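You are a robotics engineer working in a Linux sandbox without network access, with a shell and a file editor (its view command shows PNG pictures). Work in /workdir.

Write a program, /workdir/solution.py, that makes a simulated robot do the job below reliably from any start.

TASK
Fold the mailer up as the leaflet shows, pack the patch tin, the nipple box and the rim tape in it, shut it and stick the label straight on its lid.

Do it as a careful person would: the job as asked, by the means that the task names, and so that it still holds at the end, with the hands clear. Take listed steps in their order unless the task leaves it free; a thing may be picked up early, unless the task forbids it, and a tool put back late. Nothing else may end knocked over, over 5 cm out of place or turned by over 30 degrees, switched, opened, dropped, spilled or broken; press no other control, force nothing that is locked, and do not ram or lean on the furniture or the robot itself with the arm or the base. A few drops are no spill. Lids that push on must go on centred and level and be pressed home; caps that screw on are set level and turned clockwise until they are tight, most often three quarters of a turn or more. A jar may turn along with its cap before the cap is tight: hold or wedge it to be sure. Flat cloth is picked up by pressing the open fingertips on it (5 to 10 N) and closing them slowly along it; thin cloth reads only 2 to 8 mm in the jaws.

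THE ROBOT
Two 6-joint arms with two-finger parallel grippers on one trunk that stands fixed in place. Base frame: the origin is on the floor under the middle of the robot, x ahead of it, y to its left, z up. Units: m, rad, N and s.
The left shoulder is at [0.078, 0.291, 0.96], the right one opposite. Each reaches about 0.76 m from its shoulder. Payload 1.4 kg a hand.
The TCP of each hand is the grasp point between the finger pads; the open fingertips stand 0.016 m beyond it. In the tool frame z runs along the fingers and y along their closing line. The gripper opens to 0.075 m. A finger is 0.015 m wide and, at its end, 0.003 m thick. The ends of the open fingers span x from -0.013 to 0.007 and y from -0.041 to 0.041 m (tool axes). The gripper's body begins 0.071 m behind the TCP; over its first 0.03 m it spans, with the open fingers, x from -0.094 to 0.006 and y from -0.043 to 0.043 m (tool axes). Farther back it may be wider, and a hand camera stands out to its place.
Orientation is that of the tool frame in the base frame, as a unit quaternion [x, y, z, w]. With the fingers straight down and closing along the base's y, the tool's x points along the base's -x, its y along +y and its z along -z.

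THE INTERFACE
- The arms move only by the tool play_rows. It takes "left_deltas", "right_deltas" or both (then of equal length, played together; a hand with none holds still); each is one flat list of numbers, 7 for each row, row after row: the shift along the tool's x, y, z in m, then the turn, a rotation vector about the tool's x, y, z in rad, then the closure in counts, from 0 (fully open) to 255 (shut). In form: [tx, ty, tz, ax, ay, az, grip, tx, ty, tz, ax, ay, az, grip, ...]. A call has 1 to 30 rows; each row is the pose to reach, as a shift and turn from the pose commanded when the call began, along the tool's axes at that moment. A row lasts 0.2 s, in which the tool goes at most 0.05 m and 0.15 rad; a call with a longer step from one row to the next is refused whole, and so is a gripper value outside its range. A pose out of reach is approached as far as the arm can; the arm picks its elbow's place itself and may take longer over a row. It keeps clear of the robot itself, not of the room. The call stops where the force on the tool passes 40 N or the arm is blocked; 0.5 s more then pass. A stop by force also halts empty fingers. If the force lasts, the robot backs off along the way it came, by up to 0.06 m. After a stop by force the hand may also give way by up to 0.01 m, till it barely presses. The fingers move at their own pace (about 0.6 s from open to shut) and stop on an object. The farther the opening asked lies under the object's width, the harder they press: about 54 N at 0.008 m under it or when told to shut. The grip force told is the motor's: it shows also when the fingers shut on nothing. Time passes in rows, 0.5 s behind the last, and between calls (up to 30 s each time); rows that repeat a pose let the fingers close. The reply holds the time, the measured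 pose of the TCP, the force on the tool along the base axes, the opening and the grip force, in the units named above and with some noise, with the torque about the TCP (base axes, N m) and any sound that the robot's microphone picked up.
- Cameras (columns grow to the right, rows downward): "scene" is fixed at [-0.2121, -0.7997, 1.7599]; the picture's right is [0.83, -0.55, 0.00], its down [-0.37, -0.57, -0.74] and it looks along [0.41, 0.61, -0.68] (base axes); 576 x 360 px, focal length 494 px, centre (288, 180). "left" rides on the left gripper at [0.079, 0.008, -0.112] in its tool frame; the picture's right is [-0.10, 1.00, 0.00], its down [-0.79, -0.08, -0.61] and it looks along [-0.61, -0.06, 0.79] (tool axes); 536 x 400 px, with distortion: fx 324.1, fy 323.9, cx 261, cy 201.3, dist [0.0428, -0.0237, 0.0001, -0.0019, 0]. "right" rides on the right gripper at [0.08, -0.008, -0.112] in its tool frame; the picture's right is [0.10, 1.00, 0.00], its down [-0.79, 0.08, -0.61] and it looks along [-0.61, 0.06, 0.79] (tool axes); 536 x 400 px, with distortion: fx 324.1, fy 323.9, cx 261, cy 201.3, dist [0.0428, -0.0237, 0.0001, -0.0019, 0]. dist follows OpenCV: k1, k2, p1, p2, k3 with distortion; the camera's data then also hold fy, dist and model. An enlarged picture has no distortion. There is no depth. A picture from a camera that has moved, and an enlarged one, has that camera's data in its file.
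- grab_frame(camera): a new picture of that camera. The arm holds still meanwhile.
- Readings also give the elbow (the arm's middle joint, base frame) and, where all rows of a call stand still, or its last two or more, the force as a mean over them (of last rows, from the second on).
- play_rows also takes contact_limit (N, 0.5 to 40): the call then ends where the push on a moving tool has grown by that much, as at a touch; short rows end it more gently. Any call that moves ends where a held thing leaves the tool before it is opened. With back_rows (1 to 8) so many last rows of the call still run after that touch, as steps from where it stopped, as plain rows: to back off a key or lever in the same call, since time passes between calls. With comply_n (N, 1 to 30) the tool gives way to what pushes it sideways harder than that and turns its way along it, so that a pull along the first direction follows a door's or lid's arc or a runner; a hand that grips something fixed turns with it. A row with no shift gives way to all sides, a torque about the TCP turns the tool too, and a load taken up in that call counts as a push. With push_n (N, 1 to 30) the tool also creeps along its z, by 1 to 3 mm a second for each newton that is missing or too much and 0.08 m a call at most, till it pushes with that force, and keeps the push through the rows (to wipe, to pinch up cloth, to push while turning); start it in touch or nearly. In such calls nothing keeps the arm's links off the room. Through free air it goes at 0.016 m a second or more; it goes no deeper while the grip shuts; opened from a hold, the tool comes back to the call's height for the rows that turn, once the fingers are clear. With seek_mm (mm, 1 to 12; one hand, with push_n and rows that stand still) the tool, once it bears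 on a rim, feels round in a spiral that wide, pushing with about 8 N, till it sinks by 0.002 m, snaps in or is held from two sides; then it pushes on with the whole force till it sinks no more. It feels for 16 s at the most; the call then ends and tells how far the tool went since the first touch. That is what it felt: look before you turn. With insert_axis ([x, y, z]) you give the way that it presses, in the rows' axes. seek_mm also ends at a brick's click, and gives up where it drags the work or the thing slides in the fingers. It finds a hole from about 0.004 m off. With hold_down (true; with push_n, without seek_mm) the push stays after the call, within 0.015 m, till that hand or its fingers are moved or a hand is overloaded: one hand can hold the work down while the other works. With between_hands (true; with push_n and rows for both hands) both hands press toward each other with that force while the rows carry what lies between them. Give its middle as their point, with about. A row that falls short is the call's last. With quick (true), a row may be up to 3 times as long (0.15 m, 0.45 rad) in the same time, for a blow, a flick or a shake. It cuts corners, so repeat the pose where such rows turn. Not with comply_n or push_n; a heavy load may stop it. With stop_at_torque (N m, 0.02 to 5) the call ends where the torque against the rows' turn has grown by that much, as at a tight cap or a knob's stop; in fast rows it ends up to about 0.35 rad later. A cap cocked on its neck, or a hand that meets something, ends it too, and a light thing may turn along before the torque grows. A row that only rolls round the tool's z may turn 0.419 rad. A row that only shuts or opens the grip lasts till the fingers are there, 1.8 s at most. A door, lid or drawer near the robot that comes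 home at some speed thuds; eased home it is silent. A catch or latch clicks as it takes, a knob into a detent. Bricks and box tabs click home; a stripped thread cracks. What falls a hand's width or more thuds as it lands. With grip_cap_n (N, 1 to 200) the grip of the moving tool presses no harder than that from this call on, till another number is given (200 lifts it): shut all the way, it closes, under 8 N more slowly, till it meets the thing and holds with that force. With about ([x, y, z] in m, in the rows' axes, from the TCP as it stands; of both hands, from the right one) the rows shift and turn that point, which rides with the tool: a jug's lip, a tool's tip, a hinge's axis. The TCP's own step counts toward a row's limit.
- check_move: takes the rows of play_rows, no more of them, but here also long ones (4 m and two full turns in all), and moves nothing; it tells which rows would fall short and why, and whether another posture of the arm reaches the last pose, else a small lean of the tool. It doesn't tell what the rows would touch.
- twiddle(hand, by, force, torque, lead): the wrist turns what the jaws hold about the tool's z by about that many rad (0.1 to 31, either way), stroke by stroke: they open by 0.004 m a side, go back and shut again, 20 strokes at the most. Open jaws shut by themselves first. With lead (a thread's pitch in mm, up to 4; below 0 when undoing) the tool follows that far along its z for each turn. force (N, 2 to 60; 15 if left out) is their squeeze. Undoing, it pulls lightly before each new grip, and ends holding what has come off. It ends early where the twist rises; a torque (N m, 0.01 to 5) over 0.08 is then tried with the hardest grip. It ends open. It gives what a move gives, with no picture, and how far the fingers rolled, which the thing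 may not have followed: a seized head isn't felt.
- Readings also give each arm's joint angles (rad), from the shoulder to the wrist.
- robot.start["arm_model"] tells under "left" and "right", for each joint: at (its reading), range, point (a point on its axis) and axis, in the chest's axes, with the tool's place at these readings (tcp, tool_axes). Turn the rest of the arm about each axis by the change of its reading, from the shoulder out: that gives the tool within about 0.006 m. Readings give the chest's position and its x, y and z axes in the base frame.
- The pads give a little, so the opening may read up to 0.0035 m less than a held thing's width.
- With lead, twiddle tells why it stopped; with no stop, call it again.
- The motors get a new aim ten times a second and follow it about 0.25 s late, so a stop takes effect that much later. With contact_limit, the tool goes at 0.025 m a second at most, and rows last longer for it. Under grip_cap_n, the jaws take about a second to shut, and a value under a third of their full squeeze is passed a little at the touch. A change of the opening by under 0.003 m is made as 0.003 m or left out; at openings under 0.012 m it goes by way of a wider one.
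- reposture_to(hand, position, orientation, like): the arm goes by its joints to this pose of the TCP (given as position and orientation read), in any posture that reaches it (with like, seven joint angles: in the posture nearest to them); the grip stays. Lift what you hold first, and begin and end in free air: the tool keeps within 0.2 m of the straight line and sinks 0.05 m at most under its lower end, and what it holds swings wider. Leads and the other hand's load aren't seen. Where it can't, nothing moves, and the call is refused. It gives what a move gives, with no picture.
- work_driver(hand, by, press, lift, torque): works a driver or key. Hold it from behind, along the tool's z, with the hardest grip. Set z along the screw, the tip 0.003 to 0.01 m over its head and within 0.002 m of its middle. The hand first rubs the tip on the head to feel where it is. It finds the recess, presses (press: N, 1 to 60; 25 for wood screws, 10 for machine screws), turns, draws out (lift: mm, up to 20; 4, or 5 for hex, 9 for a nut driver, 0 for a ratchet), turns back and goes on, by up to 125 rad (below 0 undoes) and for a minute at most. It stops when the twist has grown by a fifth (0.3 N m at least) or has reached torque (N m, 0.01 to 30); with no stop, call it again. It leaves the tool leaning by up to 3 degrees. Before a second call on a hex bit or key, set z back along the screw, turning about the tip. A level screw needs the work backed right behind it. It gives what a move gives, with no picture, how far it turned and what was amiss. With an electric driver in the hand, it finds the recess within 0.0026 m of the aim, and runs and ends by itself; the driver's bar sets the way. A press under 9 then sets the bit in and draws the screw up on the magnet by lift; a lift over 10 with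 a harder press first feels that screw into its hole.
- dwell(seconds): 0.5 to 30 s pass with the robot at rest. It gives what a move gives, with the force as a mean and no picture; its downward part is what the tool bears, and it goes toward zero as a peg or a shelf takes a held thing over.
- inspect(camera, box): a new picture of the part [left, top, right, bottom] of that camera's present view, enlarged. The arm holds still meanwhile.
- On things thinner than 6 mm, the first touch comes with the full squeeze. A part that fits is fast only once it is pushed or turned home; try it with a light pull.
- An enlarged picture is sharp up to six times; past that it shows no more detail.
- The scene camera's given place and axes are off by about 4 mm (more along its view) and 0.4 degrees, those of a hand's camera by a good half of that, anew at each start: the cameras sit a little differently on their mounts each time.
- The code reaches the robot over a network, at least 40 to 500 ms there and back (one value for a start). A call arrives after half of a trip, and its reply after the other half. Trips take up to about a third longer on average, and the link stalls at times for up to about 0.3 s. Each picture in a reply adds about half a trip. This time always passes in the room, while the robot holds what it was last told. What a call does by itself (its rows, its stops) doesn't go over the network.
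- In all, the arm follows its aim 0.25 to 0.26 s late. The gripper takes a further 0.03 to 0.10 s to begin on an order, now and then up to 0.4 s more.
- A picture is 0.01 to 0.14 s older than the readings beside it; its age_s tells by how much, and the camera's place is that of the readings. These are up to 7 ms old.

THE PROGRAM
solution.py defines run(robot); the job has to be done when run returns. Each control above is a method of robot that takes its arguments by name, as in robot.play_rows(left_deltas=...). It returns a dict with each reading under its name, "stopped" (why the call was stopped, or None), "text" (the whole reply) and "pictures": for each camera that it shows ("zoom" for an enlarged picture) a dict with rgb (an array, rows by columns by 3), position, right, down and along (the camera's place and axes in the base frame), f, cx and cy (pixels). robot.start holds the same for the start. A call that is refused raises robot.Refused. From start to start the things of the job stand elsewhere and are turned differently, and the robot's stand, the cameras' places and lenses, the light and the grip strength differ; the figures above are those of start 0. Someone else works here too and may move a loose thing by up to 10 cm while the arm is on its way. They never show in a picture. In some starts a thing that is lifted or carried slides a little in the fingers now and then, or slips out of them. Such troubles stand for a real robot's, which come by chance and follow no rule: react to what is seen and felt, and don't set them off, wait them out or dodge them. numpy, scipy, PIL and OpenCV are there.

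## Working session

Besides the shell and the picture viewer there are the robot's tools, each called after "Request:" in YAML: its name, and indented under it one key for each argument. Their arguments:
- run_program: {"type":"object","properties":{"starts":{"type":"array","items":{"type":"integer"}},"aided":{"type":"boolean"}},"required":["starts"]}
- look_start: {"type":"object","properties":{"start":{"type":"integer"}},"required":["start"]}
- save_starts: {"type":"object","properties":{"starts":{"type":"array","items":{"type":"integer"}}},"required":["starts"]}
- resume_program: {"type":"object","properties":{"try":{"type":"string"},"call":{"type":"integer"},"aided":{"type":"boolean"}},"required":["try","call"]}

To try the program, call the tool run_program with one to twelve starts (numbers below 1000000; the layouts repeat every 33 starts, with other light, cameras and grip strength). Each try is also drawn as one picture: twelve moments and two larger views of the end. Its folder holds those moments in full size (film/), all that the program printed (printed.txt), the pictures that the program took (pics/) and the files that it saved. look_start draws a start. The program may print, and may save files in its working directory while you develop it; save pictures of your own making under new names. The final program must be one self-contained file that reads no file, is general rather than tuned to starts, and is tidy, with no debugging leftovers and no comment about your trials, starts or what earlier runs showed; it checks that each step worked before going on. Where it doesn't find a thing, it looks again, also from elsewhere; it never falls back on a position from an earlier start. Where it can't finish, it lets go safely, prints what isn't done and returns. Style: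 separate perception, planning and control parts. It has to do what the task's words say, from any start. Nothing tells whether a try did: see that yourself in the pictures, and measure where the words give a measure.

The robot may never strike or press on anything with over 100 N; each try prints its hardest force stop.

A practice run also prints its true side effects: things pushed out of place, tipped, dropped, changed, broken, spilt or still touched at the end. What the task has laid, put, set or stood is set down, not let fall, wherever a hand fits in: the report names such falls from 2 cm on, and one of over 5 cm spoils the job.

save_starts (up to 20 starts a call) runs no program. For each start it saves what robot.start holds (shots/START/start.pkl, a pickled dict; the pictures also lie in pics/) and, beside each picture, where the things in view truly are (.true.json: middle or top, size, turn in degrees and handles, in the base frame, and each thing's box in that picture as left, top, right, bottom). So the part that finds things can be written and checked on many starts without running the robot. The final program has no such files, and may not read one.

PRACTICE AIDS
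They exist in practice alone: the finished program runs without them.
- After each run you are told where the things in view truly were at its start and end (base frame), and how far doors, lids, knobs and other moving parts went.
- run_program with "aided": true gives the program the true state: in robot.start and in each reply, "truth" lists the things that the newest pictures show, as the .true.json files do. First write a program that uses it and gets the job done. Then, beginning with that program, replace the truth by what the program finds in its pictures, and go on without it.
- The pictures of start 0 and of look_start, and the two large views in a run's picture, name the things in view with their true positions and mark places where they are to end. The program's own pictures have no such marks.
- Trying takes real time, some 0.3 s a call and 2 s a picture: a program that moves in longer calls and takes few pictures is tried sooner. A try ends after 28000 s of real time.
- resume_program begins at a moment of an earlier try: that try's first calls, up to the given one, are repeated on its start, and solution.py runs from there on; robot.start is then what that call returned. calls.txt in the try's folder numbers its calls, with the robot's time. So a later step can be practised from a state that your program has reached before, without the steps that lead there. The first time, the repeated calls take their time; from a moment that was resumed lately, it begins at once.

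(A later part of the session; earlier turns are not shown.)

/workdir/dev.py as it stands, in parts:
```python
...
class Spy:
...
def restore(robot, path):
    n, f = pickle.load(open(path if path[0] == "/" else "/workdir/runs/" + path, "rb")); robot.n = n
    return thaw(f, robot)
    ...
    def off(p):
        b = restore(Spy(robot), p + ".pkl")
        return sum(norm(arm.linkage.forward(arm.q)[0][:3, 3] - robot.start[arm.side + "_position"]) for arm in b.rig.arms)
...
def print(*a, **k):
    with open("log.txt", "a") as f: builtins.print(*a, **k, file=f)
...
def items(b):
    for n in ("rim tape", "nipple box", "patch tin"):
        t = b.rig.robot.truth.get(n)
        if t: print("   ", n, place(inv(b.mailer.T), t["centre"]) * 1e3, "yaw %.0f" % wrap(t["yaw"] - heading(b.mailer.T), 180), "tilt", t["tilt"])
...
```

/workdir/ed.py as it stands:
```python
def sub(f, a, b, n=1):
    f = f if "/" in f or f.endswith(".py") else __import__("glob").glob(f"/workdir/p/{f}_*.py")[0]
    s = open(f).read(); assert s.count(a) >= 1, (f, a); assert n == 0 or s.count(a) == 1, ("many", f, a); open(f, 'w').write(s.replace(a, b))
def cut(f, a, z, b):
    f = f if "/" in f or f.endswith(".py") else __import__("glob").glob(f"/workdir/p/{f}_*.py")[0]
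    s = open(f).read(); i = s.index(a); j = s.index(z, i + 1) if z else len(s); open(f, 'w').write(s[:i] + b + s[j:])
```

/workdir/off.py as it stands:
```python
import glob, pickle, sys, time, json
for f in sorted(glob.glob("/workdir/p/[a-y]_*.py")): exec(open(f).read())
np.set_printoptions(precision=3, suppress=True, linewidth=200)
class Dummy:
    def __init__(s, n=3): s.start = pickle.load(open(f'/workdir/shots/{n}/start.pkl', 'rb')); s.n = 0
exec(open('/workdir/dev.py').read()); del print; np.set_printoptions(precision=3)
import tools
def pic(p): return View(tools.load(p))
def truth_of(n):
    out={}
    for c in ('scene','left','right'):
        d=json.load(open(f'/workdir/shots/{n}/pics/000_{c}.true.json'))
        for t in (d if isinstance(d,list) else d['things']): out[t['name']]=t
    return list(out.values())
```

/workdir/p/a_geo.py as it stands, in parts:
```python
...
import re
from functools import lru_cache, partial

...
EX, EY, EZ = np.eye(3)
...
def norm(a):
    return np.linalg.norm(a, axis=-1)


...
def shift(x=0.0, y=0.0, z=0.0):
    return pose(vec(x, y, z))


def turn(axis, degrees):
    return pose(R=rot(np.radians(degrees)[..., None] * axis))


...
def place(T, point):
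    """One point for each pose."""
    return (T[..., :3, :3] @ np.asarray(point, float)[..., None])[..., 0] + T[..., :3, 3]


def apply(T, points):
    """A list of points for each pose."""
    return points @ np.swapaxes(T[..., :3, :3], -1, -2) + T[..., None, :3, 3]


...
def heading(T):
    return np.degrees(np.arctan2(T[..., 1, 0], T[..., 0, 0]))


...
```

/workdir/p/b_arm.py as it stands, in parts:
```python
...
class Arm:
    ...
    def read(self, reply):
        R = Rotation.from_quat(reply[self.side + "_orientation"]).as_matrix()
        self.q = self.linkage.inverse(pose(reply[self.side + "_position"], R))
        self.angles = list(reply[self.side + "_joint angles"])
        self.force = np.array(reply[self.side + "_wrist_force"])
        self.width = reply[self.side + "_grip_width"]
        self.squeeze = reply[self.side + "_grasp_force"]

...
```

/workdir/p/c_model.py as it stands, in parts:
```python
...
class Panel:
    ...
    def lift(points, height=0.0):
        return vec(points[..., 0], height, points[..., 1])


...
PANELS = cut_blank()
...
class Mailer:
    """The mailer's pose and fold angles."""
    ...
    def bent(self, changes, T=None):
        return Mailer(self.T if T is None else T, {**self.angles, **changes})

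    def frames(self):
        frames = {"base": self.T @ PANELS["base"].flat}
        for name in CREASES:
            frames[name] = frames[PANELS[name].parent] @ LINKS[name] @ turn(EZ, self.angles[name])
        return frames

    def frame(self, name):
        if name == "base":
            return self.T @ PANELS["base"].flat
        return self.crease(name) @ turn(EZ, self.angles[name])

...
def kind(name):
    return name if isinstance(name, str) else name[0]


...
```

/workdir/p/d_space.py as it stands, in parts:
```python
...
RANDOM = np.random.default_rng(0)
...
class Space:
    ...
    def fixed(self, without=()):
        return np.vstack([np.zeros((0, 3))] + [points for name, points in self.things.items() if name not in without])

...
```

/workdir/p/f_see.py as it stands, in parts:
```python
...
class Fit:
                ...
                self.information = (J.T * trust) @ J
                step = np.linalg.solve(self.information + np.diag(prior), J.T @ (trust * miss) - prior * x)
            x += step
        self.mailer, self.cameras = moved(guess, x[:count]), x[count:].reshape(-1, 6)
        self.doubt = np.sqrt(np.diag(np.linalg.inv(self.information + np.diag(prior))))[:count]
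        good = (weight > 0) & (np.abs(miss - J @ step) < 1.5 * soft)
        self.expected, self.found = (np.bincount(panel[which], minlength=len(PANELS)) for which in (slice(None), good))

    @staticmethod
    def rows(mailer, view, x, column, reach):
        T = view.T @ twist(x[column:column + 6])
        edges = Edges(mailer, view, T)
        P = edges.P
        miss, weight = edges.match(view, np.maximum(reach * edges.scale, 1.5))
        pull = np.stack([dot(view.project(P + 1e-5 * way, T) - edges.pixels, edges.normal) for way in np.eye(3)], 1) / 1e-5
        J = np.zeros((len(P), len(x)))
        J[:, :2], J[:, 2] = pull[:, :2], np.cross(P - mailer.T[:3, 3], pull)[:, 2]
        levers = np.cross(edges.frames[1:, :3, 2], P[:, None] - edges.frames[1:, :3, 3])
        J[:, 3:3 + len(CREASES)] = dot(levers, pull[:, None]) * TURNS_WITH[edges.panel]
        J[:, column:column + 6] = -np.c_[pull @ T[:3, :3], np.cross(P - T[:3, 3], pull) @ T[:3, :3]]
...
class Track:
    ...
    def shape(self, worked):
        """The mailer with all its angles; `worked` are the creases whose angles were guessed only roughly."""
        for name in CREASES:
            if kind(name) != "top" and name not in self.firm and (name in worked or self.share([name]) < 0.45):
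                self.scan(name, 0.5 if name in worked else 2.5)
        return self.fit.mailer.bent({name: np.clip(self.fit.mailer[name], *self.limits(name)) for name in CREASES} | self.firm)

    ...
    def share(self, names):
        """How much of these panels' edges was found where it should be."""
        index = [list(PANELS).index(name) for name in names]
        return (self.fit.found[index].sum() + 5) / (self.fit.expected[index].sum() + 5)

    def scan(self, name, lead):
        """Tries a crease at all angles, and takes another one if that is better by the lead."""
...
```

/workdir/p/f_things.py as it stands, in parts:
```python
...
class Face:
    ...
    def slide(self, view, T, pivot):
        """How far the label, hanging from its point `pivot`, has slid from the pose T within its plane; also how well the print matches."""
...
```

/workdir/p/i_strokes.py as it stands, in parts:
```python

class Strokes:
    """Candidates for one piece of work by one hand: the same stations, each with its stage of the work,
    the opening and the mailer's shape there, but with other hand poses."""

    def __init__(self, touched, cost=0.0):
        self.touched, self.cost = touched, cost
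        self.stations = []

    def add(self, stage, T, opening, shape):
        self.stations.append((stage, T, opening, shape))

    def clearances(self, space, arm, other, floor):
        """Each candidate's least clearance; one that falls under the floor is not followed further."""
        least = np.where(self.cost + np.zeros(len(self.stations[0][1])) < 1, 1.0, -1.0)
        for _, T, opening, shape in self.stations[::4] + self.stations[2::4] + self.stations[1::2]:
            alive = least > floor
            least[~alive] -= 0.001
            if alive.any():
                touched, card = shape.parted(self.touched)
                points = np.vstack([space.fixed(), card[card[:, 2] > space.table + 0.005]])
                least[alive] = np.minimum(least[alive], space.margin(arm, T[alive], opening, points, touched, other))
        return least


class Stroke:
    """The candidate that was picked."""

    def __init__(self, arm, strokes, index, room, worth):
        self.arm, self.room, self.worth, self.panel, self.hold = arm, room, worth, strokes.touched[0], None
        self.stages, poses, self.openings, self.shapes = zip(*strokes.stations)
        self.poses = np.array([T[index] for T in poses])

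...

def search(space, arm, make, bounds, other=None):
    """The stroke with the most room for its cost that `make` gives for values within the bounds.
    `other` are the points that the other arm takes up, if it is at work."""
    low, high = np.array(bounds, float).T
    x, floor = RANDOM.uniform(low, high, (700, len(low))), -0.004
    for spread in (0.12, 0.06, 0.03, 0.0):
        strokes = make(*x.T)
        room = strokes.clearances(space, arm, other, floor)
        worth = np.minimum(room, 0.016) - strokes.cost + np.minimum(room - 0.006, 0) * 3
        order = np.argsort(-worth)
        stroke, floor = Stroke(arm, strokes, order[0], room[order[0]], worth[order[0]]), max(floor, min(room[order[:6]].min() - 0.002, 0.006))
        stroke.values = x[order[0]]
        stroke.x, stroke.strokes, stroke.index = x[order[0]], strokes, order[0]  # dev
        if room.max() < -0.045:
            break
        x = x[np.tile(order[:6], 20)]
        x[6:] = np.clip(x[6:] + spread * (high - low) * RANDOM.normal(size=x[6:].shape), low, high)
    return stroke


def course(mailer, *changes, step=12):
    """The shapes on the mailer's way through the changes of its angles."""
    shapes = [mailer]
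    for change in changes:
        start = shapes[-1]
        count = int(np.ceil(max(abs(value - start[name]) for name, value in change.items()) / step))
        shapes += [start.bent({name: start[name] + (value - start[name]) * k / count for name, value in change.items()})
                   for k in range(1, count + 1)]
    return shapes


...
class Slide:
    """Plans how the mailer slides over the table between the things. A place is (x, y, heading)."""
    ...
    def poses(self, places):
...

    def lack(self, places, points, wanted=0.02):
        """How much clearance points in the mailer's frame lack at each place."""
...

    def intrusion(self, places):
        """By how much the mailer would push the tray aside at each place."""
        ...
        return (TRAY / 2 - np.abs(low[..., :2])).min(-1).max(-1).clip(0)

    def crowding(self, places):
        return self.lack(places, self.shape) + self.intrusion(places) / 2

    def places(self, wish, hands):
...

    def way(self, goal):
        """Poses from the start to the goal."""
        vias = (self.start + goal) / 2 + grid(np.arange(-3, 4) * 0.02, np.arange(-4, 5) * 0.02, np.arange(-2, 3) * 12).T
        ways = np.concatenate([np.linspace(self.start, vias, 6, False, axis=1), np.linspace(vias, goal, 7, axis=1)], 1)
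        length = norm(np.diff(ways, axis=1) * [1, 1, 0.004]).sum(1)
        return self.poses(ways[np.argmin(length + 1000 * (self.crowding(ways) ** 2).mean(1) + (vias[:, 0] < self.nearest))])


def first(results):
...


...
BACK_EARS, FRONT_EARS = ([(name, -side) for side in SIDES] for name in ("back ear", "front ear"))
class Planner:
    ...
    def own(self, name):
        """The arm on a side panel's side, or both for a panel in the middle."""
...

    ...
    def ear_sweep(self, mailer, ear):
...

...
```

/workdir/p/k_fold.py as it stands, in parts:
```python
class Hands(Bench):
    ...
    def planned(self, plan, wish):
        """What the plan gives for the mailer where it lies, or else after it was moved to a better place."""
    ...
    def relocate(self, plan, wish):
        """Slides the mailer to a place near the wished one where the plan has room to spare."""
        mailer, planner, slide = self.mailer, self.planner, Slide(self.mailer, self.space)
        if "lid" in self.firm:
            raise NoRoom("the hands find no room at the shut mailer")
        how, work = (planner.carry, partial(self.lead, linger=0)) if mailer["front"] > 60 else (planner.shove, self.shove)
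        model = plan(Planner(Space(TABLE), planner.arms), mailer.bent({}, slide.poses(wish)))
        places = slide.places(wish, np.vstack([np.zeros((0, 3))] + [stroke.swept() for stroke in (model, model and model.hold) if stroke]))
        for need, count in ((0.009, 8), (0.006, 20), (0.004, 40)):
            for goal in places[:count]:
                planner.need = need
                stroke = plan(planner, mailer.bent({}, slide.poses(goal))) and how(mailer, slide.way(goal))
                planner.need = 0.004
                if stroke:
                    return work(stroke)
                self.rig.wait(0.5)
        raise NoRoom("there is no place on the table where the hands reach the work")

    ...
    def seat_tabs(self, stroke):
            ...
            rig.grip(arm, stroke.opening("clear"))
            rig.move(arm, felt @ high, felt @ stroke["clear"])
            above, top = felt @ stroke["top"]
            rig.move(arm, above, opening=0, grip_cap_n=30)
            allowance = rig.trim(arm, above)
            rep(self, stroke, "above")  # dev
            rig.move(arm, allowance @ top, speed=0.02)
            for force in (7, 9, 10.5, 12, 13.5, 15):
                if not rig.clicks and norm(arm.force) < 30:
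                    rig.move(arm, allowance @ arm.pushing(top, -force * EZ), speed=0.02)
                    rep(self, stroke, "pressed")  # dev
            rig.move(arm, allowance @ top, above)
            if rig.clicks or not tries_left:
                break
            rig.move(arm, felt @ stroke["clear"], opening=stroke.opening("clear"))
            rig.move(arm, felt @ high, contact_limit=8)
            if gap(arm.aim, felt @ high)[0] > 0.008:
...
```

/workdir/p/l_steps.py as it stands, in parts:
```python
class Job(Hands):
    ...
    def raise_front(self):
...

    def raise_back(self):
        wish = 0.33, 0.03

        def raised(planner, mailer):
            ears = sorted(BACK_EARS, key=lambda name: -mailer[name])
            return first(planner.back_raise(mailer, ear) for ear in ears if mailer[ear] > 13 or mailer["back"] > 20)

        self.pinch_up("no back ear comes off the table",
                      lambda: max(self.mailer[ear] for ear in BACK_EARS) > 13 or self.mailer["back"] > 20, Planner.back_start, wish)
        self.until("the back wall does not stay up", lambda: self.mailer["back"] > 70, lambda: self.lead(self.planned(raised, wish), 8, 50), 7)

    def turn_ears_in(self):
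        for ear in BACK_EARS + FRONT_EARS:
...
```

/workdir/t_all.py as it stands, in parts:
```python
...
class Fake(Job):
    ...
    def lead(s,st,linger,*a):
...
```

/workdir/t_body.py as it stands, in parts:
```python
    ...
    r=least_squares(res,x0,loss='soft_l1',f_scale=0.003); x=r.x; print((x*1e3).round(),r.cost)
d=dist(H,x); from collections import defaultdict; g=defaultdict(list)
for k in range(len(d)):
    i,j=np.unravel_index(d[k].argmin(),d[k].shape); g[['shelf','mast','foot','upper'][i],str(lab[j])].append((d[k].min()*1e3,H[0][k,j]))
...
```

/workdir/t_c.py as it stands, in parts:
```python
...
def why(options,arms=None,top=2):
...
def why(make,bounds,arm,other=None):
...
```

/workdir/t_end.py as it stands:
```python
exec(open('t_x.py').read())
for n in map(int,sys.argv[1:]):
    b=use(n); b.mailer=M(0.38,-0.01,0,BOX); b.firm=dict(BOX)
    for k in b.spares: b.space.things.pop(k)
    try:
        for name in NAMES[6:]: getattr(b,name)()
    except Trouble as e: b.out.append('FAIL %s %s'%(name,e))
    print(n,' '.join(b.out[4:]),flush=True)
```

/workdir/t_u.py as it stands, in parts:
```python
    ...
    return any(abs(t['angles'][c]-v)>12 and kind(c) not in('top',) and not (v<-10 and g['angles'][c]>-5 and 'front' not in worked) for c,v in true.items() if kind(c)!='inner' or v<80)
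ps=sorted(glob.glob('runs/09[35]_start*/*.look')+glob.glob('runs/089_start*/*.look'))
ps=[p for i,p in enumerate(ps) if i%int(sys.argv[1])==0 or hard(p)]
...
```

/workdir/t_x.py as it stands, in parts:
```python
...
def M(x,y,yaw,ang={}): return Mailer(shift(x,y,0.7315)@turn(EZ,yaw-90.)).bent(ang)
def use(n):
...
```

View /workdir/v/a.png

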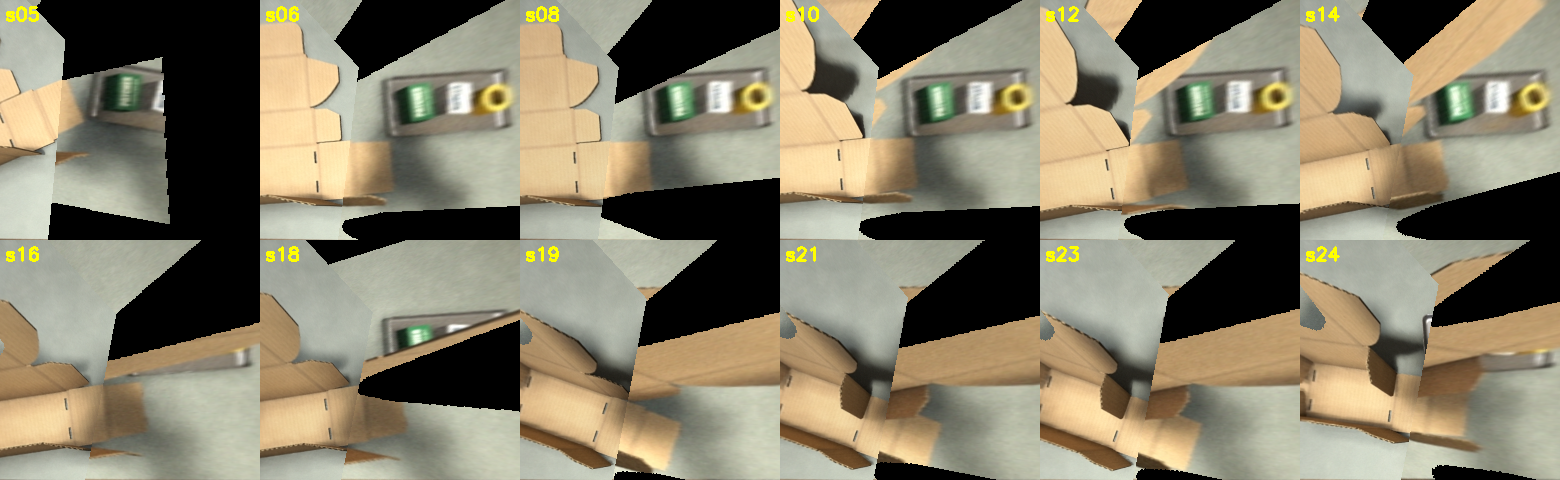

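```bash
cd /workdir && cat > t_33b.py <<'E'
exec(open('/workdir/off.py').read())
np.set_printoptions(precision=0)
b=restore(Dummy(),'097_start33/s05.pkl')
sl=Slide(b.mailer,b.space); W=sl.way(np.array([0.33,0.07,-86]))
pl=np.array([[T[0,3],T[1,3],heading(T)] for T in W])
print(np.c_[pl*[1e3,1e3,1],sl.lack(pl,sl.shape)*1e3,sl.intrusion(pl)*1e3].T, sl.nearest, b.space.tray[:2,3]*1e3, heading(b.space.tray))
im=np.full((620,1000,3),255,np.uint8); px=lambda P:np.c_[(0.6-P[:,1])*1000,(0.8-P[:,0])*1000].astype(int)
for p in px(b.space.fixed()): cv2.circle(im,tuple(map(int,p)),1,(0,0,0))
for i,T in enumerate(W[::2]):
    for n,F in b.mailer.bent({},T).frames().items(): cv2.polylines(im,[px(apply(F,Panel.lift(PANELS[n].shape)))],True,(255-40*i,100,40*i),1)
cv2.imwrite('v/a.png',im)
E
python3 t_33b.py; awk '$1>=143 && $1<=158' runs/097_start33/trace.txt | cut -c1-60
```

```text
[[389. 381. 372. 364. 356. 348. 339. 338. 336. 335. 333. 332. 330.]
 [166. 164. 163. 162. 160. 159. 158. 143. 129. 114.  99.  85.  70.]
 [-67. -69. -70. -72. -73. -75. -76. -78. -80. -81. -83. -84. -86.]
 [  5.   7.   4.   0.   1.   3.   1.   9.   8.   5.   1.   0.   0.]
 [  0.   0.   0.   0.   0.   0.   0.   0.   0.   0.   0.   0.   0.]] 0.27691042307226743 [ 477. -204.] 81.52701738037902
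143 [0.379, 0.17, 0.732] -66.0 0 feR=-19 feL=-19
144 [0.379, 0.17, 0.732] -66.0 0 feR=-19 feL=-19
145 [0.379, 0.17, 0.732] -66.0 0 front=90 feL=-19 feR=-19
149 [0.379, 0.17, 0.732] -66.0 0 front=90 feL=-19 feR=-19
150 [0.379, 0.17, 0.732] -66.0 0 front=90 feL=-19 feR=-19
151 [0.379, 0.17, 0.732] -66.0 0 front=90 feL=-19 feR=-19
152 [0.323, 0.082, 0.732] -83.0 1 front=89 feL=-19 feR=-19
153 [0.322, 0.077, 0.732] -85.0 0 front=90 feL=-19 feR=-19
154 [0.322, 0.077, 0.732] -85.0 0 front=89 feL=-19 feR=-19
155 [0.322, 0.077, 0.732] -85.0 0 front=89 feL=-19 feR=-19
156 [0.322, 0.077, 0.732] -85.0 0 feR=-19 feL=-19 front=89
157 [0.322, 0.077, 0.732] -85.0 0 feR=-19 feL=-19 front=89
158 [0.322, 0.077, 0.732] -85.0 0 feR=-19 feL=-19 front=89
```

View /workdir/v/a.png

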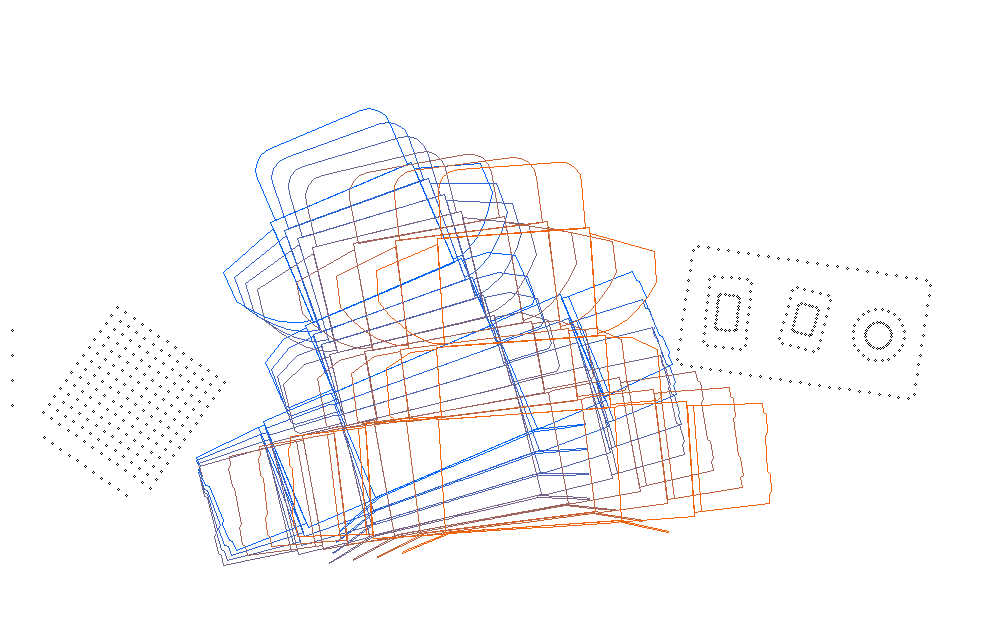

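```bash
cd /workdir && python3 - <<'E'
from ed import *
sub('i','''    def crowding(self, places):
        return self.lack(places, self.shape) + self.intrusion(places) / 2
''','''    def crowding(self, places, wanted=0.02):
        return self.lack(places, self.shape, wanted) + self.intrusion(places) / 2
''')
sub('i','''        """Poses from the start to the goal."""''','''        """Poses from the start to the goal. The card trails the hand in turning, so it gives the things a wide berth."""''')
sub('i','1000 * (self.crowding(ways) ** 2).mean(1) + (vias[:, 0] < self.nearest))]','40000 * (self.crowding(ways, 0.045) ** 3).mean(1) + 10 * (vias[:, 0] < self.nearest))]')
E
time python3 t_33b.py; cat p/g_eyes.py p/h_plan.py
```

```text
[[389. 374. 359. 344. 329. 314. 299. 305. 310. 315. 320. 325. 330.]
 [166. 168. 170. 172. 174. 176. 178. 160. 142. 124. 106.  88.  70.]
 [-67. -69. -70. -72. -73. -75. -76. -78. -80. -81. -83. -84. -86.]
 [  5.   2.   0.   0.   0.   0.   0.   0.   0.   0.   0.   0.   0.]
 [  0.   0.   0.   0.   0.   0.   0.   0.   0.   0.   0.   0.   0.]] 0.27691042307226743 [ 477. -204.] 81.52701738037902

class Eyes:
    """Takes pictures and gives each its camera's true pose and a mask of the arms."""

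    def __init__(self, rig):
        self.rig = rig
        self.wide = View(rig.robot.start["pictures"]["scene"])
        self.scene_error = np.eye(4)
        self.scene_doubt = np.r_[0.004, 0.004, 0.008, [0.007] * 3]
        for arm in rig.arms:
            view = View(rig.robot.start["pictures"].get(arm.side) or self.grab(arm.side))
            arm.mount = inv(arm.linkage.forward(arm.q)[0]) @ view.T

    def grab(self, camera):
        return self.rig.robot.grab_frame(camera=camera)["pictures"][camera]

    def zoom(self, camera, pixels, size):
        """An enlarged picture of the part around these pixels."""
        low, high = pixels.min(0), pixels.max(0)
        half = size * np.clip(((high - low) / size).max() / 2, 0.085, 0.5)
        middle = np.clip((low + high) / 2, half, size - half)
        box = [int(round(value)) for value in (*(middle - half), *(middle + half))]
        return self.rig.robot.inspect(camera=camera, box=box)["pictures"]["zoom"]

    def scene(self, points=None, spare=0.02):
        """The scene camera's picture, enlarged round the points if there are any."""
        if points is None:
            view = View(self.grab("scene"))
        else:
            around = (points[:, None] + spare * np.vstack([np.eye(3), -np.eye(3)])).reshape(-1, 3)
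            view = View(self.zoom("scene", self.wide.project(around, self.scene_error @ self.wide.T), self.wide.size))
        view.T, view.doubt = self.scene_error @ view.T, self.scene_doubt
        for arm in self.rig.arms:
            view.hide(arm_parts(arm, arm.q, arm.width), 0.008)
        return view

    def correct_scene(self, view, error):
        """Takes note of by how much the scene camera was off in this view."""
        self.scene_error = view.T @ twist(error) @ inv(view.T) @ self.scene_error
        self.scene_doubt = np.full(6, 0.0003)

    def hand(self, arm):
        view, other = View(self.grab(arm.side)), self.rig.other(arm)
        view.q = arm.linkage.inverse(view.T @ inv(arm.mount))
        view.T = arm.camera(view.q)
        view.hide([apply(arm.true(view.q), part) for part in hand_parts(arm.width)[:5]])
        view.hide(arm_parts(other, other.q, other.width), 0.008)
        return view


# ---------------------------------------------------------------- planning

MIDDLE = grid(np.linspace(0.22, 0.72, 9), np.linspace(-0.3, 0.35, 11), [TABLE]).T


def leaning(lean, toward, roll):
    """Tool orientations whose wrist leans from the vertical toward a heading, with the camera's side toward another."""
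    up = vec(sind(lean) * cosd(toward), sind(lean) * sind(toward), cosd(lean))
    tilt = rot(unit(np.cross(EZ, up)) * np.radians(lean)[..., None])
    return tilt @ axes(-EZ, vec(cosd(roll), sind(roll), 0))


def hiding(arm, T, eye, points):
    """The share of the points that the arm hides from the eye, for each of its poses."""
    starts, ends = arm.linkage.bones(arm.solve(T))
    spine = np.concatenate([np.linspace(starts, ends, 5, axis=2).reshape(len(T), -1, 3), apply(T, grid((-0.05, 0.03), [0], (-0.1, -0.04)).T)], 1)
    return (norm(np.cross(spine[:, :, None] - eye, unit(points - eye))) < 0.055).any(1).mean(1)


def rest_pose(arm, eye, points):
    """A pose high up on the arm's own side in which it hides the least of these points from the eye."""
    x, y, lean = grid((0.2, 0.26, 0.32), (0.2, 0.3, 0.4, 0.5), (0, 30))
    z, home = 0.99 + lean * 0.002, np.degrees(np.arctan2(arm.linkage.foot[1] - y * arm.sign, arm.linkage.foot[0] - x))
    T = pose(vec(x, y * arm.sign, z), leaning(lean, home, home))
    return T[np.argmin(hiding(arm, T, eye, points) + 9 * (arm.linkage.room(arm.solve(T)) < 0.08) + 0.2 * norm(vec(x - 0.24, y - 0.36, z - 0.99)))]


def watch_pose(space, arm, eye, mailer, other):
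    """A pose at the mailer's side from which the hand sees it, out of the way of the other hand and of the eye."""
    x, y, z, lean, roll = grid((-0.15, -0.1, -0.05, 0), (0.19, 0.23, 0.27), (0.17, 0.21, 0.25), (0, 12, 24, 36), (-20, 0, 20))
    away, middle = np.degrees(np.arctan2(arm.sign * y, x - 0.01)), place(mailer.T, [0, 0.01, 0.05])
    T = pose(mailer.T[:3, 3] + vec(x, arm.sign * y, z), leaning(lean, away, away + roll))
    points, sight = mailer.points()[::4], place(inv(T), middle) - arm.mount[:3, 3]
    tight = np.maximum(0.025 - space.margin(arm, T, OPEN, np.vstack([space.fixed(), points]), other=other), 0)
    cost = 3 * hiding(arm, T, eye, points[::4]) + 3 * norm(unit(sight) - unit([-0.43, 0, 0.9])) + norm(sight) + np.abs(x + 0.07)
    return T[np.argmin(cost + 100 * tight + 10 * (0.13 - arm.sign * T[:, 1, 3]).clip(0))]


def viewpoints(arm, target, distances, aside=30):
    """Hand poses from which its camera looks down at the target, and sees it so many degrees aside of the tool's z."""
    lean, toward, roll, distance = grid((10, 25, 40, 55), np.arange(0, 360, 30), np.arange(0, 360, 30), distances)
    R = leaning(lean, toward, roll)
    sight = R @ vec(-sind(aside), 0, cosd(aside))
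    return pose(target - sight * distance[:, None] - R @ arm.mount[:3, 3], R)[sight[:, 2] < -0.72]


def overlook_pose(space, arm, target, slant, points, other):
    """A pose from which a hand looks down at the target; `slant` is the wished level part of its line of sight."""
    T = viewpoints(arm, target, (0.23, 0.28, 0.33), 23)
    sight = target - place(T, arm.mount[:3, 3])
    tight = (0.03 - space.margin(arm, T, OPEN, points, other=other, spare=0.015)).clip(0)
    return T[np.argmin(100 * tight + norm(unit(sight)[:, :2] - slant) + norm(sight) + 0.08 * np.abs(arm.solve(T) - arm.aim_q).max(1))]


def scout_pose(space, arm, target, points, other):
    """A high pose, not far out, from which a hand sees a strip of the table from its front to its back."""
    T = viewpoints(arm, target, (0.34, 0.39, 0.44), 21)
    hand = apply(T, np.vstack(hand_parts(OPEN)))
    T = T[(hand[..., 2].min(1) > TABLE + 0.18) & (hand[..., 0].max(1) < 0.57) & (np.abs(hand[..., 1]).max(1) < 0.48)]
    T = T[space.margin(arm, T, OPEN, points, other=other, spare=0.015) > 0.03]
    sight = unit(target - place(T, arm.mount[:3, 3]))
    return T[np.argmin(norm(sight[:, :2]) + 0.6 * np.abs(T[:, 1, 1]) + 0.08 * np.abs(arm.solve(T) - arm.aim_q).max(1))]


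def survey_poses(space, arm, blank, other, count):
    """Poses as unlike as may be from which a hand sees the flat blank, in the order of a short tour."""
    T = viewpoints(arm, place(blank, [0, 0.03, 0]), (0.27, 0.33))
    hand = apply(T, np.vstack(hand_parts(OPEN)))
    T = T[(hand[..., 2].min(1) > space.table + 0.11) & (hand[..., 0].max(1) < 0.64)]
    T = T[space.margin(arm, T, OPEN, space.fixed(), other=other) > 0.025]
    q = arm.solve(T)
    apart = norm((q[:, None] - q[None]) * [1, 1, 1, 1.2, 1.5, 0.6])
    chosen = [int(norm(q - arm.aim_q).argmin())]
    while len(chosen) < count:
        chosen.append(int(apart[chosen].min(0).argmax()))
    tours = [[chosen[0], *order] for order in itertools.permutations(chosen[1:])]
    return T[min(tours, key=lambda tour: np.abs(np.diff(q[tour + chosen[:1]], axis=0)).max(1).sum())]
real	0m0.718s
user	0m0.828s
sys	0m0.092s
```

```bash
cd /workdir && python3 - <<'E'
from ed import *
sub('i','def way(self, goal):','def way(self, goal, berth):')
sub('i','self.crowding(ways, 0.045)','self.crowding(ways, berth)')
sub('i','so it gives the things a wide berth.','so it gives the things a berth.')
sub('k','''                stroke = plan(planner, mailer.bent({}, slide.poses(goal))) and how(mailer, slide.way(goal))
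''','''                stroke = plan(planner, mailer.bent({}, slide.poses(goal))) and first(how(mailer, slide.way(goal, berth)) for berth in (0.045, 0.025))
''')
sub('k','if not rig.clicks and norm(arm.force) < 30:','if (force < 10 or not rig.clicks) and norm(arm.force) < 30:')
sub('p/f_see.py','''    @staticmethod
    def limits(name):
        return -24 * (PANELS[name].parent != "base"), 92 if name == "lid" else 130
''','''    def limits(self, name):
        if kind(name) == "front ear" and self.fit.mailer["front"] > 50:
            return -80, 106
        return -24 * (PANELS[name].parent != "base"), 92 if name == "lid" else 130
''')
sub('p/f_see.py','''                self.scan(name, 0.5 if name in worked else 2.5)
''','''                before = self.fit
                self.scan(name, 0.5 if name in worked else 2.5)
                if name not in worked and self.share([name]) < 0.45:
                    self.fit = before
''')
sub('l','''lambda: self.lead(self.planned(raised, wish), 8, 50), 7)
''','''lambda: self.lead(self.planned(raised, wish), 8, 50), 7)
        self.raise_front()
''')
E
grep -n 'way(' t_all.py t_end.py; ./cl.sh 097 41 . 170 | grep -B6 -A8 'F 65'; sed -i "s#glob.glob('runs/09\[35\]_start\*/\*.look')+glob.glob('runs/089_start\*/\*.look')#glob.glob('runs/09[567]_start*/*.look')#" t_u.py; python3 t_u.py 12
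```

```text
[82] t=183 s5: at 446,47,30 front=21 0.88 
sweep right front [-0.041,-0.133,-35,5,0.0,-1,0.0] r32 | left base [0.041,0.072,53,-7,0.563] r16 
 [110] wait front=153 feR=-50 feL=-50 at 451,50,30 
[118] t=271 s7: at 446,47,30 front=91 feR=-24 feL=-24 0.79 
== raise_back
lead left front [0.453,19,0.025] r40 at 330,30,0 
 [126] row 1 (left hand): F 65 N 
 [126] STOP l tip [ -55.8 -165.3 48.9] aim-at [-2.8 -1.3 0.1] F [2.9 0.7 2.8] w 2.8 sq 31
 [126] STOP r tip [ 85.5 -219.9 198.3] aim-at [-1.1 1.7 -1.8] F [-0.4 0.3 0.4] w 75.0 sq 0
 [127] STOP front=89 feR=-27 feL=-27 at 337,30,0 
[140] t=315 s9: at 364,42,-2 front=90 feR=-24 feL=-24 0.85 
lead left front [0.654,-19,0.749] r17 at 330,30,0 
[156] t=352 s10: at 333,30,-0 front=89 feR=-24 feL=-24 0.83 
pinch left beL [-0.012,-6,-0.634] r16 
 [164] pinched 3 l tip [-115.3 75.5 -2.3] aim-at [-7.4 -9.8 -8. ] F [ 0.8 1.6 20.2] w 46.9 sq 5
198 looks 340.99608039855957
old >6: 338 >12: 204 >40: 17 mean 4.824636600706086
new >6: 260 >12: 145 >40: 6 mean 3.637679027659377
095_start23/s24  feL 0>85/81
095_start24/s43  tR 68>58/69
095_start25/s28  feR -1>86/82
095_start25/s30  feR -1>90/87
095_start25/s32  feR -1>90/88
095_start25/s34  feR -1>90/88
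095_start25/s36  feR -1>91/88
095_start26/s25  feR -24>-33/-32
095_start26/s38  beR 22>74/90
095_start27/s05  feL -2>-29/-30  front 119>91/93
095_start30/s05  feR -3>-25/-26  feL -3>-25/-26
095_start31/s22  feR -24>-35/-33  feL -24>-36/-34
095_start55/s05  feL -1>-38/-36  feR -24>-36/-36
095_start55/s06  feR -24>-36/-36
095_start55/s16  feR -24>-35/-36
096_start56/s05  feL -24>-37/-38  feR -24>-38/-38
096_start56/s06  feR -24>-39/-38  feL -24>-38/-38
096_start56/s08  feR -24>-40/-38  feL -22>-42/-38
096_start56/s10  feL -24>-39/-38  feR -24>-40/-38
096_start56/s12  feR -22>-40/-38  feL -24>-38/-38
096_start56/s14  feR -21>-40/-38  feL -22>-38/-38
096_start56/s15  feR -8>-39/-38  feL -24>-39/-38
096_start56/s16  feL -24>-38/-38  feR -5>-41/-38
096_start56/s18  feL -24>-36/-38  feR -23>-39/-38
096_start56/s20  feL -24>-39/-38  feR -22>-39/-38
096_start56/s21  feR -24>-37/-38  feL -24>-37/-38
096_start56/s23  feR -24>-40/-38
097_start67/s12  feR 14>-22/-33  iR 6>-4/0
097_start67/s28  feL 118>-73/-69  feR -24>-33/-32
097_start67/s29  feL 117>-71/-69
097_start67/s34  feL 113>-72/-69
097_start90/s07  feL -24>-36/-37  feR -24>-38/-37
097_start90/s08  feR -24>-36/-37  feL -24>-36/-37
097_start90/s10  feR -24>-36/-37  feL -24>-35/-37
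097_start90/s12  feL -24>-38/-37  feR -24>-37/-37
097_start90/s14  feR -24>-37/-36  feL -24>-37/-37
097_start90/s15  feR -24>-35/-36  feL -24>-38/-37
097_start90/s17  feR -24>-39/-36  feL -24>-38/-37
097_start90/s19  feR -24>-36/-36  feL -24>-38/-37
097_start90/s21  feR -24>-38/-36  feL -24>-39/-37
097_start90/s22  feL -24>-37/-37  feR -24>-37/-36
097_start90/s24  feR -24>-38/-36
```

```bash
cd /workdir && cat t_x.py | head -20; cat > t_ear.py <<'E'
exec(open('t_x.py').read()); use(1)
for front in (90,80):
  for a in (-20,-38,-55,-72):
    for ear in FRONT_EARS:
        out=[]
        for pl in ((.37,.02,0),(.40,.02,0),(.42,0,-12*ear[1]),(.42,0,12*ear[1])):
            m=Mailer(shift(pl[0],pl[1],0.7315)@turn(EZ,pl[2]-90)).bent({'front':front,'back':82,('back ear',1):85,('back ear',-1):85,FRONT_EARS[0]:-25,FRONT_EARS[1]:-25,ear:a})
            s=PL.ear_sweep(m,ear); out.append('%.0f'%(s.room*1e3) if s else '-')
        print(front,a,ear,out,flush=True)
E
time python3 t_ear.py
```

```text
__name__='x'; exec(open('/workdir/t_all.py').read())
src=open('/workdir/t_c.py').read(); exec(src[src.rindex('def why(make'):]); exec(src[src.index('def say('):src.index('def near(')])
def M(x,y,yaw,ang={}): return Mailer(shift(x,y,0.7315)@turn(EZ,yaw-90.)).bent(ang)
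def use(n):
    global b,L,R,PL
    b=fake(n); L,R=b.rig.arms; PL=b.planner; return b
90 -20 ('front ear', -1) ['7', '8', '9', '11']
90 -20 ('front ear', 1) ['-', '5', '5', '-']
90 -38 ('front ear', -1) ['4', '7', '-', '10']
90 -38 ('front ear', 1) ['-', '-', '-', '-']
90 -55 ('front ear', -1) ['-', '7', '5', '8']
90 -55 ('front ear', 1) ['-', '4', '-', '-']
90 -72 ('front ear', -1) ['6', '7', '5', '8']
90 -72 ('front ear', 1) ['-', '-', '6', '-']
80 -20 ('front ear', -1) ['8', '8', '6', '8']
80 -20 ('front ear', 1) ['5', '-', '5', '-']
80 -38 ('front ear', -1) ['7', '8', '8', '9']
80 -38 ('front ear', 1) ['-', '-', '-', '-']
80 -55 ('front ear', -1) ['-', '-', '5', '5']
80 -55 ('front ear', 1) ['-', '-', '-', '-']
80 -72 ('front ear', -1) ['-', '5', '4', '4']
80 -72 ('front ear', 1) ['-', '-', '-', '-']
real	1m0.479s
user	0m59.848s
sys	0m0.552s
```

```bash
cd /workdir && src=$(python3 - <<'E'
s=open('t_c.py').read(); print(s[s.rindex('def why(make'):][:1500])
E
); echo "$src"; sed -n 1,60p t_all.py | cut -c1-220
```

```text
def why(make,bounds,arm,other=None):
    s=search(b.space,arm,make,bounds,other); explain(s,other); return s
def explain(s,other=None):
    arm=s.arm; rows=[]
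    for stage,T,op,sh in zip(s.stages,s.poses,s.openings,s.shapes):
        q=arm.solve(T); lim=np.minimum(q-arm.linkage.limits[:,0],arm.linkage.limits[:,1]-q); lim[2]=min(lim[2],(q[2]-.25)/2); lim[4]-=.15
        c=[(arm.linkage.room(q)*0.12-1e-6,'joint%d'%lim.argmin()),(b.space.own_margin(arm,q,T,op),'own')]
        for n in PANELS:
            P=sh.parted([n])[0]; t=n in s.strokes.touched; P=P if t else P[P[:,2]>0.735]
            if len(P): c.append((b.space.arm_margin(arm,q,T,op,P,not t),tag(n)))
        for n,P in b.space.things.items(): c.append((b.space.arm_margin(arm,q,T,op,P),n))
        if other is not None: c.append((b.space.arm_margin(arm,q,T,op,other)-0.018,'other'))
        c.sort(); rows+=[(v,f'{n}@{stage}{len(rows)//2}') for v,n in c[:2]]
    seen={}
    for v,n in sorted(rows): seen.setdefault(n.split('@')[0],f'{n} {v*1e3:.0f}')
    print('   ',desc(s),'cost %.3f'%np.broadcast_to(s.strokes.cost,len(s.strokes.stations[0][1]))[s.index],list(seen.values())[:4])
import os; os.environ['OMP_NUM_THREADS']=os.environ['OPENBLAS_NUM_THREADS']='1'
exec(open('/workdir/off.py').read())
import re as _re
items=lambda b: None
def driver_of(n):
    for f in sorted(glob.glob(f'/workdir/runs/*_start*/log.txt'))[::-1]:
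        if int(f.split('_start')[1].split('/')[0])%33==n:
            m=_re.search(r'^driver \[\s*(\S+)\s+(\S+)',open(f).read(),_re.M)
            if m: return vec(float(m[1])/1e3,float(m[2])/1e3,TABLE)
class Fake(Job):
    out=[]
    def say(s,what,st): s.out.append('%s%s:%.0f%s'%(what,st.arm.side[0].upper(),st.room*1e3,'/%.0f'%(st.hold.room*1e3) if st.hold else '')+(' [%.0fs]'%(time.process_time()-s.t0) if time.process_time()-s.t0>8 else '')); s
    def look(s,*a): pass
    def rest_both(s,*a,**k): pass
    def let_go(s): pass
    def attempt(s,work): work(); return ""
    def locate(s,name,last):
        if name!='label': s.spares[name].T=last; s.space.things[name]=s.spares[name].points()
    def moved(s,st): s.mailer=s.mailer.bent({},st.shapes[-1].T); d=Slide(s.mailer,s.space).intrusion(np.array([[*m.T[:2,3],heading(m.T)] for m in st.shapes])).max(); s.say('>(%.0f,%.0f,%.0f)'%(*s.mailer.T[:2,3]*1e3,headi
    def shove(s,st): s.moved(st)
    def pinch(s,st,m): s.mailer=s.mailer.bent({st.panel:25 if st.panel=='front' else 21}); s.say('p',st)
    def sweep(s,st,*a): s.mailer=s.mailer.bent({st.panel:87 if st.panel=='front' else 84}); s.say(tag(st.panel),st)
    def lead(s,st,linger,*a):
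        if not linger: return s.moved(st)
        if st.panel=='front': return s.say('sq',st)
        s.mailer=st.shapes[-1]; s.mailer=s.mailer.bent({st.panel:min(29,s.mailer[st.panel])} if 'ear' in kind(st.panel) else {}); s.say(tag(st.panel),st)
    def roll(s,st):
        side=st.panel[1]
        if 'home' in st.stages: s.rig.clicks=2; s.mailer=s.mailer.bent(finished(side))
        else: s.mailer=s.mailer.bent(rolled(side,44,30))
        s.say(('roll' if 'home' in st.stages else 'lift')+'(%s)'%tag(st.hold.panel),st)
    def crimp(s,st): s.mailer=s.mailer.bent({st.panel:87}); s.say('crimp',st)
    def tuck(s,st): s.mailer=s.mailer.bent(SHUT); s.say('tuck',st)
    def transfer(s,st,spare): s.say(spare.name.split()[1],st); return st['set'][0]@inv(st['pick'][0])@spare.T
    def stick_label(s):
        st=s.planner.labelling(s.mailer,s.label)
        if not st: raise Trouble('no label way')
        s.say('label',st); s.say('rub',s.planner.rubbing(s.mailer,label_place(s.mailer)))
def fake(n):
    b=restore(Dummy(),"093_start22/s31.pkl"); b.__class__=Fake; b.out=[]; b.t0=time.process_time(); tr=truth_of(n)
    b.rig.wait=lambda s: None
    b.space=Space(TABLE); b.planner=Planner(b.space,b.rig.arms); b.firm={}; b.mailer=true_mailer(tr); b.mailer=Mailer(b.mailer.T)
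    b.space.front=b.mailer.points()[:,0].min(); b.spares={s.name:s for s in true_spares(tr)}
    for s in b.spares.values(): b.note(s.name,s.top)
    b.note('label',true_label(tr)); b.space.tray=tray_pose(b.row()); b.space.things['tray']=apply(b.space.tray,TRAY_RIM)
    d=driver_of(n)
    if d is not None: b.space.things['driver']=driver_points(d)
    return b
NAMES=["raise_front", "raise_back", "turn_ears_in", "raise_sides", "roll_sides", "pack", "crease_lid", "shut", "stick_label"]
if __name__=='__main__':
    for n in map(int,sys.argv[1:]):
        b=fake(n); t0=time.process_time()
        try:
            for name in NAMES: getattr(b,name)()
        except Trouble as e: b.out.append('FAIL %s %s'%(name,e))
        print(n,'%.0fs'%(time.process_time()-t0),' '.join(b.out),flush=True)
```

```bash
cd /workdir && cat > t_ear.py <<'E'
exec(open('t_x.py').read()); use(1)
for a in (-20,-38):
    for ear in FRONT_EARS:
        for pl in ((.37,.02,0),(.40,.06,0)):
            m=M(*pl,{'front':90,'back':82,('back ear',1):85,('back ear',-1):85,FRONT_EARS[0]:-25,FRONT_EARS[1]:-25,ear:a})
            low = min(PANELS[ear].low, PANELS[ear].high, key=lambda z: place(m.frame(ear), z * EZ)[2])
            shapes, side = course(m, {ear: 65}, {ear: 145, PANELS[ear].parent: 89}), ear[1]
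            print(a,ear[1],pl,len(shapes),end='')
            s=why(partial(sweeps, shapes, ear, (0.04, 0.036, 0.042), foot=low + np.sign(low) * 0.0035),[(0, 0), sorted((0, 50 * side)), (-45, 30), (-180, 180), sorted((-45 * side, 20 * side)), (-50, 30), (-90, 90)],PL.own(ear)[0])
E
time python3 t_ear.py; grep -h '^sweep.* fe[LR]' runs/09[67]_*/log.txt | sed -E 's/.*(fe[LR]).* room ([0-9]+) \|.*/\1 \2/' | sort | uniq -c | tr '\n' ' '; for f in runs/097_*/log.txt; do sed -n '/== turn_ears/,/== raise_sides/p' $f | grep -c '^lead'; done | tr '\n' ' '
```

```text
-20 -1 (0.37, 0.02, 0) 16    left feL [0.0, -36, -17, 7, -0.977, 20, -6] room 7 cost 0.001 ['own@there17 7', 'beL@there17 9', 'joint5@under1 16', 'joint2@in0 16']
-20 -1 (0.4, 0.06, 0) 16    left feL [0.0, -43, -7, -47, 12, 10, 52] room 8 cost 0.004 ['wL@there17 8', 'beL@there17 8', 'own@back24 10', 'front@back24 23']
-20 1 (0.37, 0.02, 0) 16    right feR [0.0, 26, 1, -128, 11, -17, 3] room 6 cost 0.012 ['beR@there17 6', 'patch tin@there17 7', 'tray@back23 10', 'own@in0 10']
-20 1 (0.4, 0.06, 0) 16    right feR [0.0, 29, 12, -114, 18, -31, -7] room 6 cost 0.006 ['patch tin@back24 6', 'tray@back20 6', 'beR@there16 6', 'feR@under1 7']
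-38 -1 (0.37, 0.02, 0) 17    left feL [0.0, -30, -13, -15, -4, 17, 17] room 6 cost 0.003 ['own@in0 6', 'wL@there18 7', 'beL@there18 9', 'joint2@in0 17']
-38 -1 (0.4, 0.06, 0) 17    left feL [0.0, -29, -17, -11, -10, 10, -28] room 7 cost 0.001 ['beL@there18 7', 'own@there18 9', 'front@there12 23', 'joint2@in0 26']
-38 1 (0.37, 0.02, 0) 17    right feR [0.0, 34, 10, -145, 6, -26, 19] room 1 cost 0.007 ['patch tin@back24 1', 'beR@there17 5', 'tray@back25 6', 'feR@under1 6']
-38 1 (0.4, 0.06, 0) 17    right feR [0.0, 25, 14, -162, 10, -19, 18] room 0 cost 0.012 ['wR@there17 0', 'patch tin@back25 1', 'feR@under1 5', 'tray@there17 6']
      9 feL 10       1 feL 11       2 feL 5       2 feL 6       3 feL 7       2 feL 8       8 feL 9       5 feR 10       2 feR 11       1 feR 4       1 feR 5       3 feR 6       6 feR 7       4 feR 8       2 feR 9 1 4 1 1 1 2 1 0 1 2 2 2 
real	0m9.802s
user	0m9.649s
sys	0m0.108s
```

```bash
cd /workdir && head -24 p/a_geo.py && python3 - <<'E'
from ed import *
cut('i','def search(','def course(','''def search(space, arm, make, bounds, other=None):
    """The stroke with the most room for its cost that `make` gives for values within the bounds. Where room is short,
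    values that served before are tried too. `other` are the points that the other arm takes up, if it is at work."""
    def bred(x, spreads):
        floor = -0.004
        for spread in spreads:
            strokes = make(*x.T)
            room = strokes.clearances(space, arm, other, floor)
            worth = np.minimum(room, 0.016) - strokes.cost + np.minimum(room - 0.006, 0) * 3
            order = np.argsort(-worth)
            best = Stroke(arm, strokes, order[0], room[order[0]], worth[order[0]], x[order[0]])
            best.x, best.strokes, best.index = x[order[0]], strokes, order[0]  # dev
            if room.max() < -0.045:
                break
            x, floor = x[np.tile(order[:6], 20)], max(floor, min(room[order[:6]].min() - 0.002, 0.006))
            x[6:] = np.clip(x[6:] + spread * (high - low) * RANDOM.normal(size=x[6:].shape), low, high)
        return best

    (low, high), served = np.array(bounds, float).T, SERVED[arm.side, make.func, str(bounds)]
    stroke = bred(RANDOM.uniform(low, high, (700, len(low))), (0.12, 0.06, 0.03, 0))
    if -0.015 < stroke.room < 0.01:
        stroke = bred(np.array([stroke.values] * 6 + served[-40:]), (0.05, 0.025, 0))
    if stroke.room > 0:
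        served.append(stroke.values)
    return stroke


''')
sub('i','''    def __init__(self, arm, strokes, index, room, worth):
        self.arm, self.room, self.worth, self.panel, self.hold = arm, room, worth, strokes.touched[0], None
''','''    def __init__(self, arm, strokes, index, room, worth, values):
        self.arm, self.room, self.worth, self.values = arm, room, worth, values
        self.panel, self.hold = strokes.touched[0], None
''')
sub('i','''
class Strokes:
''','''
SERVED = defaultdict(list)


class Strokes:
''')
sub('a','from functools import','from collections import defaultdict\nfrom functools import')
E
grep -n 'def course\|^def search' p/i_strokes.py; cat > t_ear.py <<'E'
exec(open('t_x.py').read()); use(1)
for front in (90,80):
  for a in (-20,-38,-55,-72):
    for ear in FRONT_EARS:
        out=[]
        for pl in ((.37,.02,0),(.40,.02,0),(.42,0,-12*ear[1]),(.42,0,12*ear[1]),(.37,.12,0)):
            m=Mailer(shift(pl[0],pl[1],0.7315)@turn(EZ,pl[2]-90)).bent({'front':front,'back':82,('back ear',1):85,('back ear',-1):85,FRONT_EARS[0]:-25,FRONT_EARS[1]:-25,ear:a})
            s=PL.ear_sweep(m,ear); out.append('%.0f'%(s.room*1e3) if s else '-')
        print(front,a,ear,out,flush=True)
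E
time python3 t_ear.py
```

```text
"""Folds a mailer, packs three spares in it, shuts it and labels it.

Parts: geometry, models (arm, mailer, free space), control, perception, planning, and the job itself.
Lengths are in metres; fold angles are in degrees, all other angles in radians.
"""
import contextlib
import copy
import itertools
import re
from functools import lru_cache, partial

import cv2
import numpy as np
from scipy.spatial import cKDTree
from scipy.spatial.distance import cdist
from scipy.spatial.transform import Rotation

MM = 0.001
EX, EY, EZ = np.eye(3)


class Trouble(Exception):
    """A step did not work out."""

54:def search(space, arm, make, bounds, other=None):
81:def course(mailer, *changes, step=12):
90 -20 ('front ear', -1) ['9', '9', '7', '10', '10']
90 -20 ('front ear', 1) ['6', '5', '-', '4', '6']
90 -38 ('front ear', -1) ['6', '9', '7', '10', '10']
90 -38 ('front ear', 1) ['6', '5', '-', '-', '6']
90 -55 ('front ear', -1) ['5', '9', '6', '10', '7']
90 -55 ('front ear', 1) ['-', '4', '-', '-', '6']
90 -72 ('front ear', -1) ['-', '6', '6', '9', '-']
90 -72 ('front ear', 1) ['-', '-', '-', '-', '-']
80 -20 ('front ear', -1) ['9', '9', '10', '10', '10']
80 -20 ('front ear', 1) ['4', '4', '4', '-', '6']
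80 -38 ('front ear', -1) ['8', '6', '9', '10', '10']
80 -38 ('front ear', 1) ['-', '-', '5', '-', '4']
80 -55 ('front ear', -1) ['-', '8', '7', '9', '-']
80 -55 ('front ear', 1) ['-', '4', '5', '-', '-']
80 -72 ('front ear', -1) ['-', '7', '7', '7', '-']
80 -72 ('front ear', 1) ['-', '4', '7', '-', '-']
real	1m47.783s
user	1m47.160s
sys	0m0.580s
```

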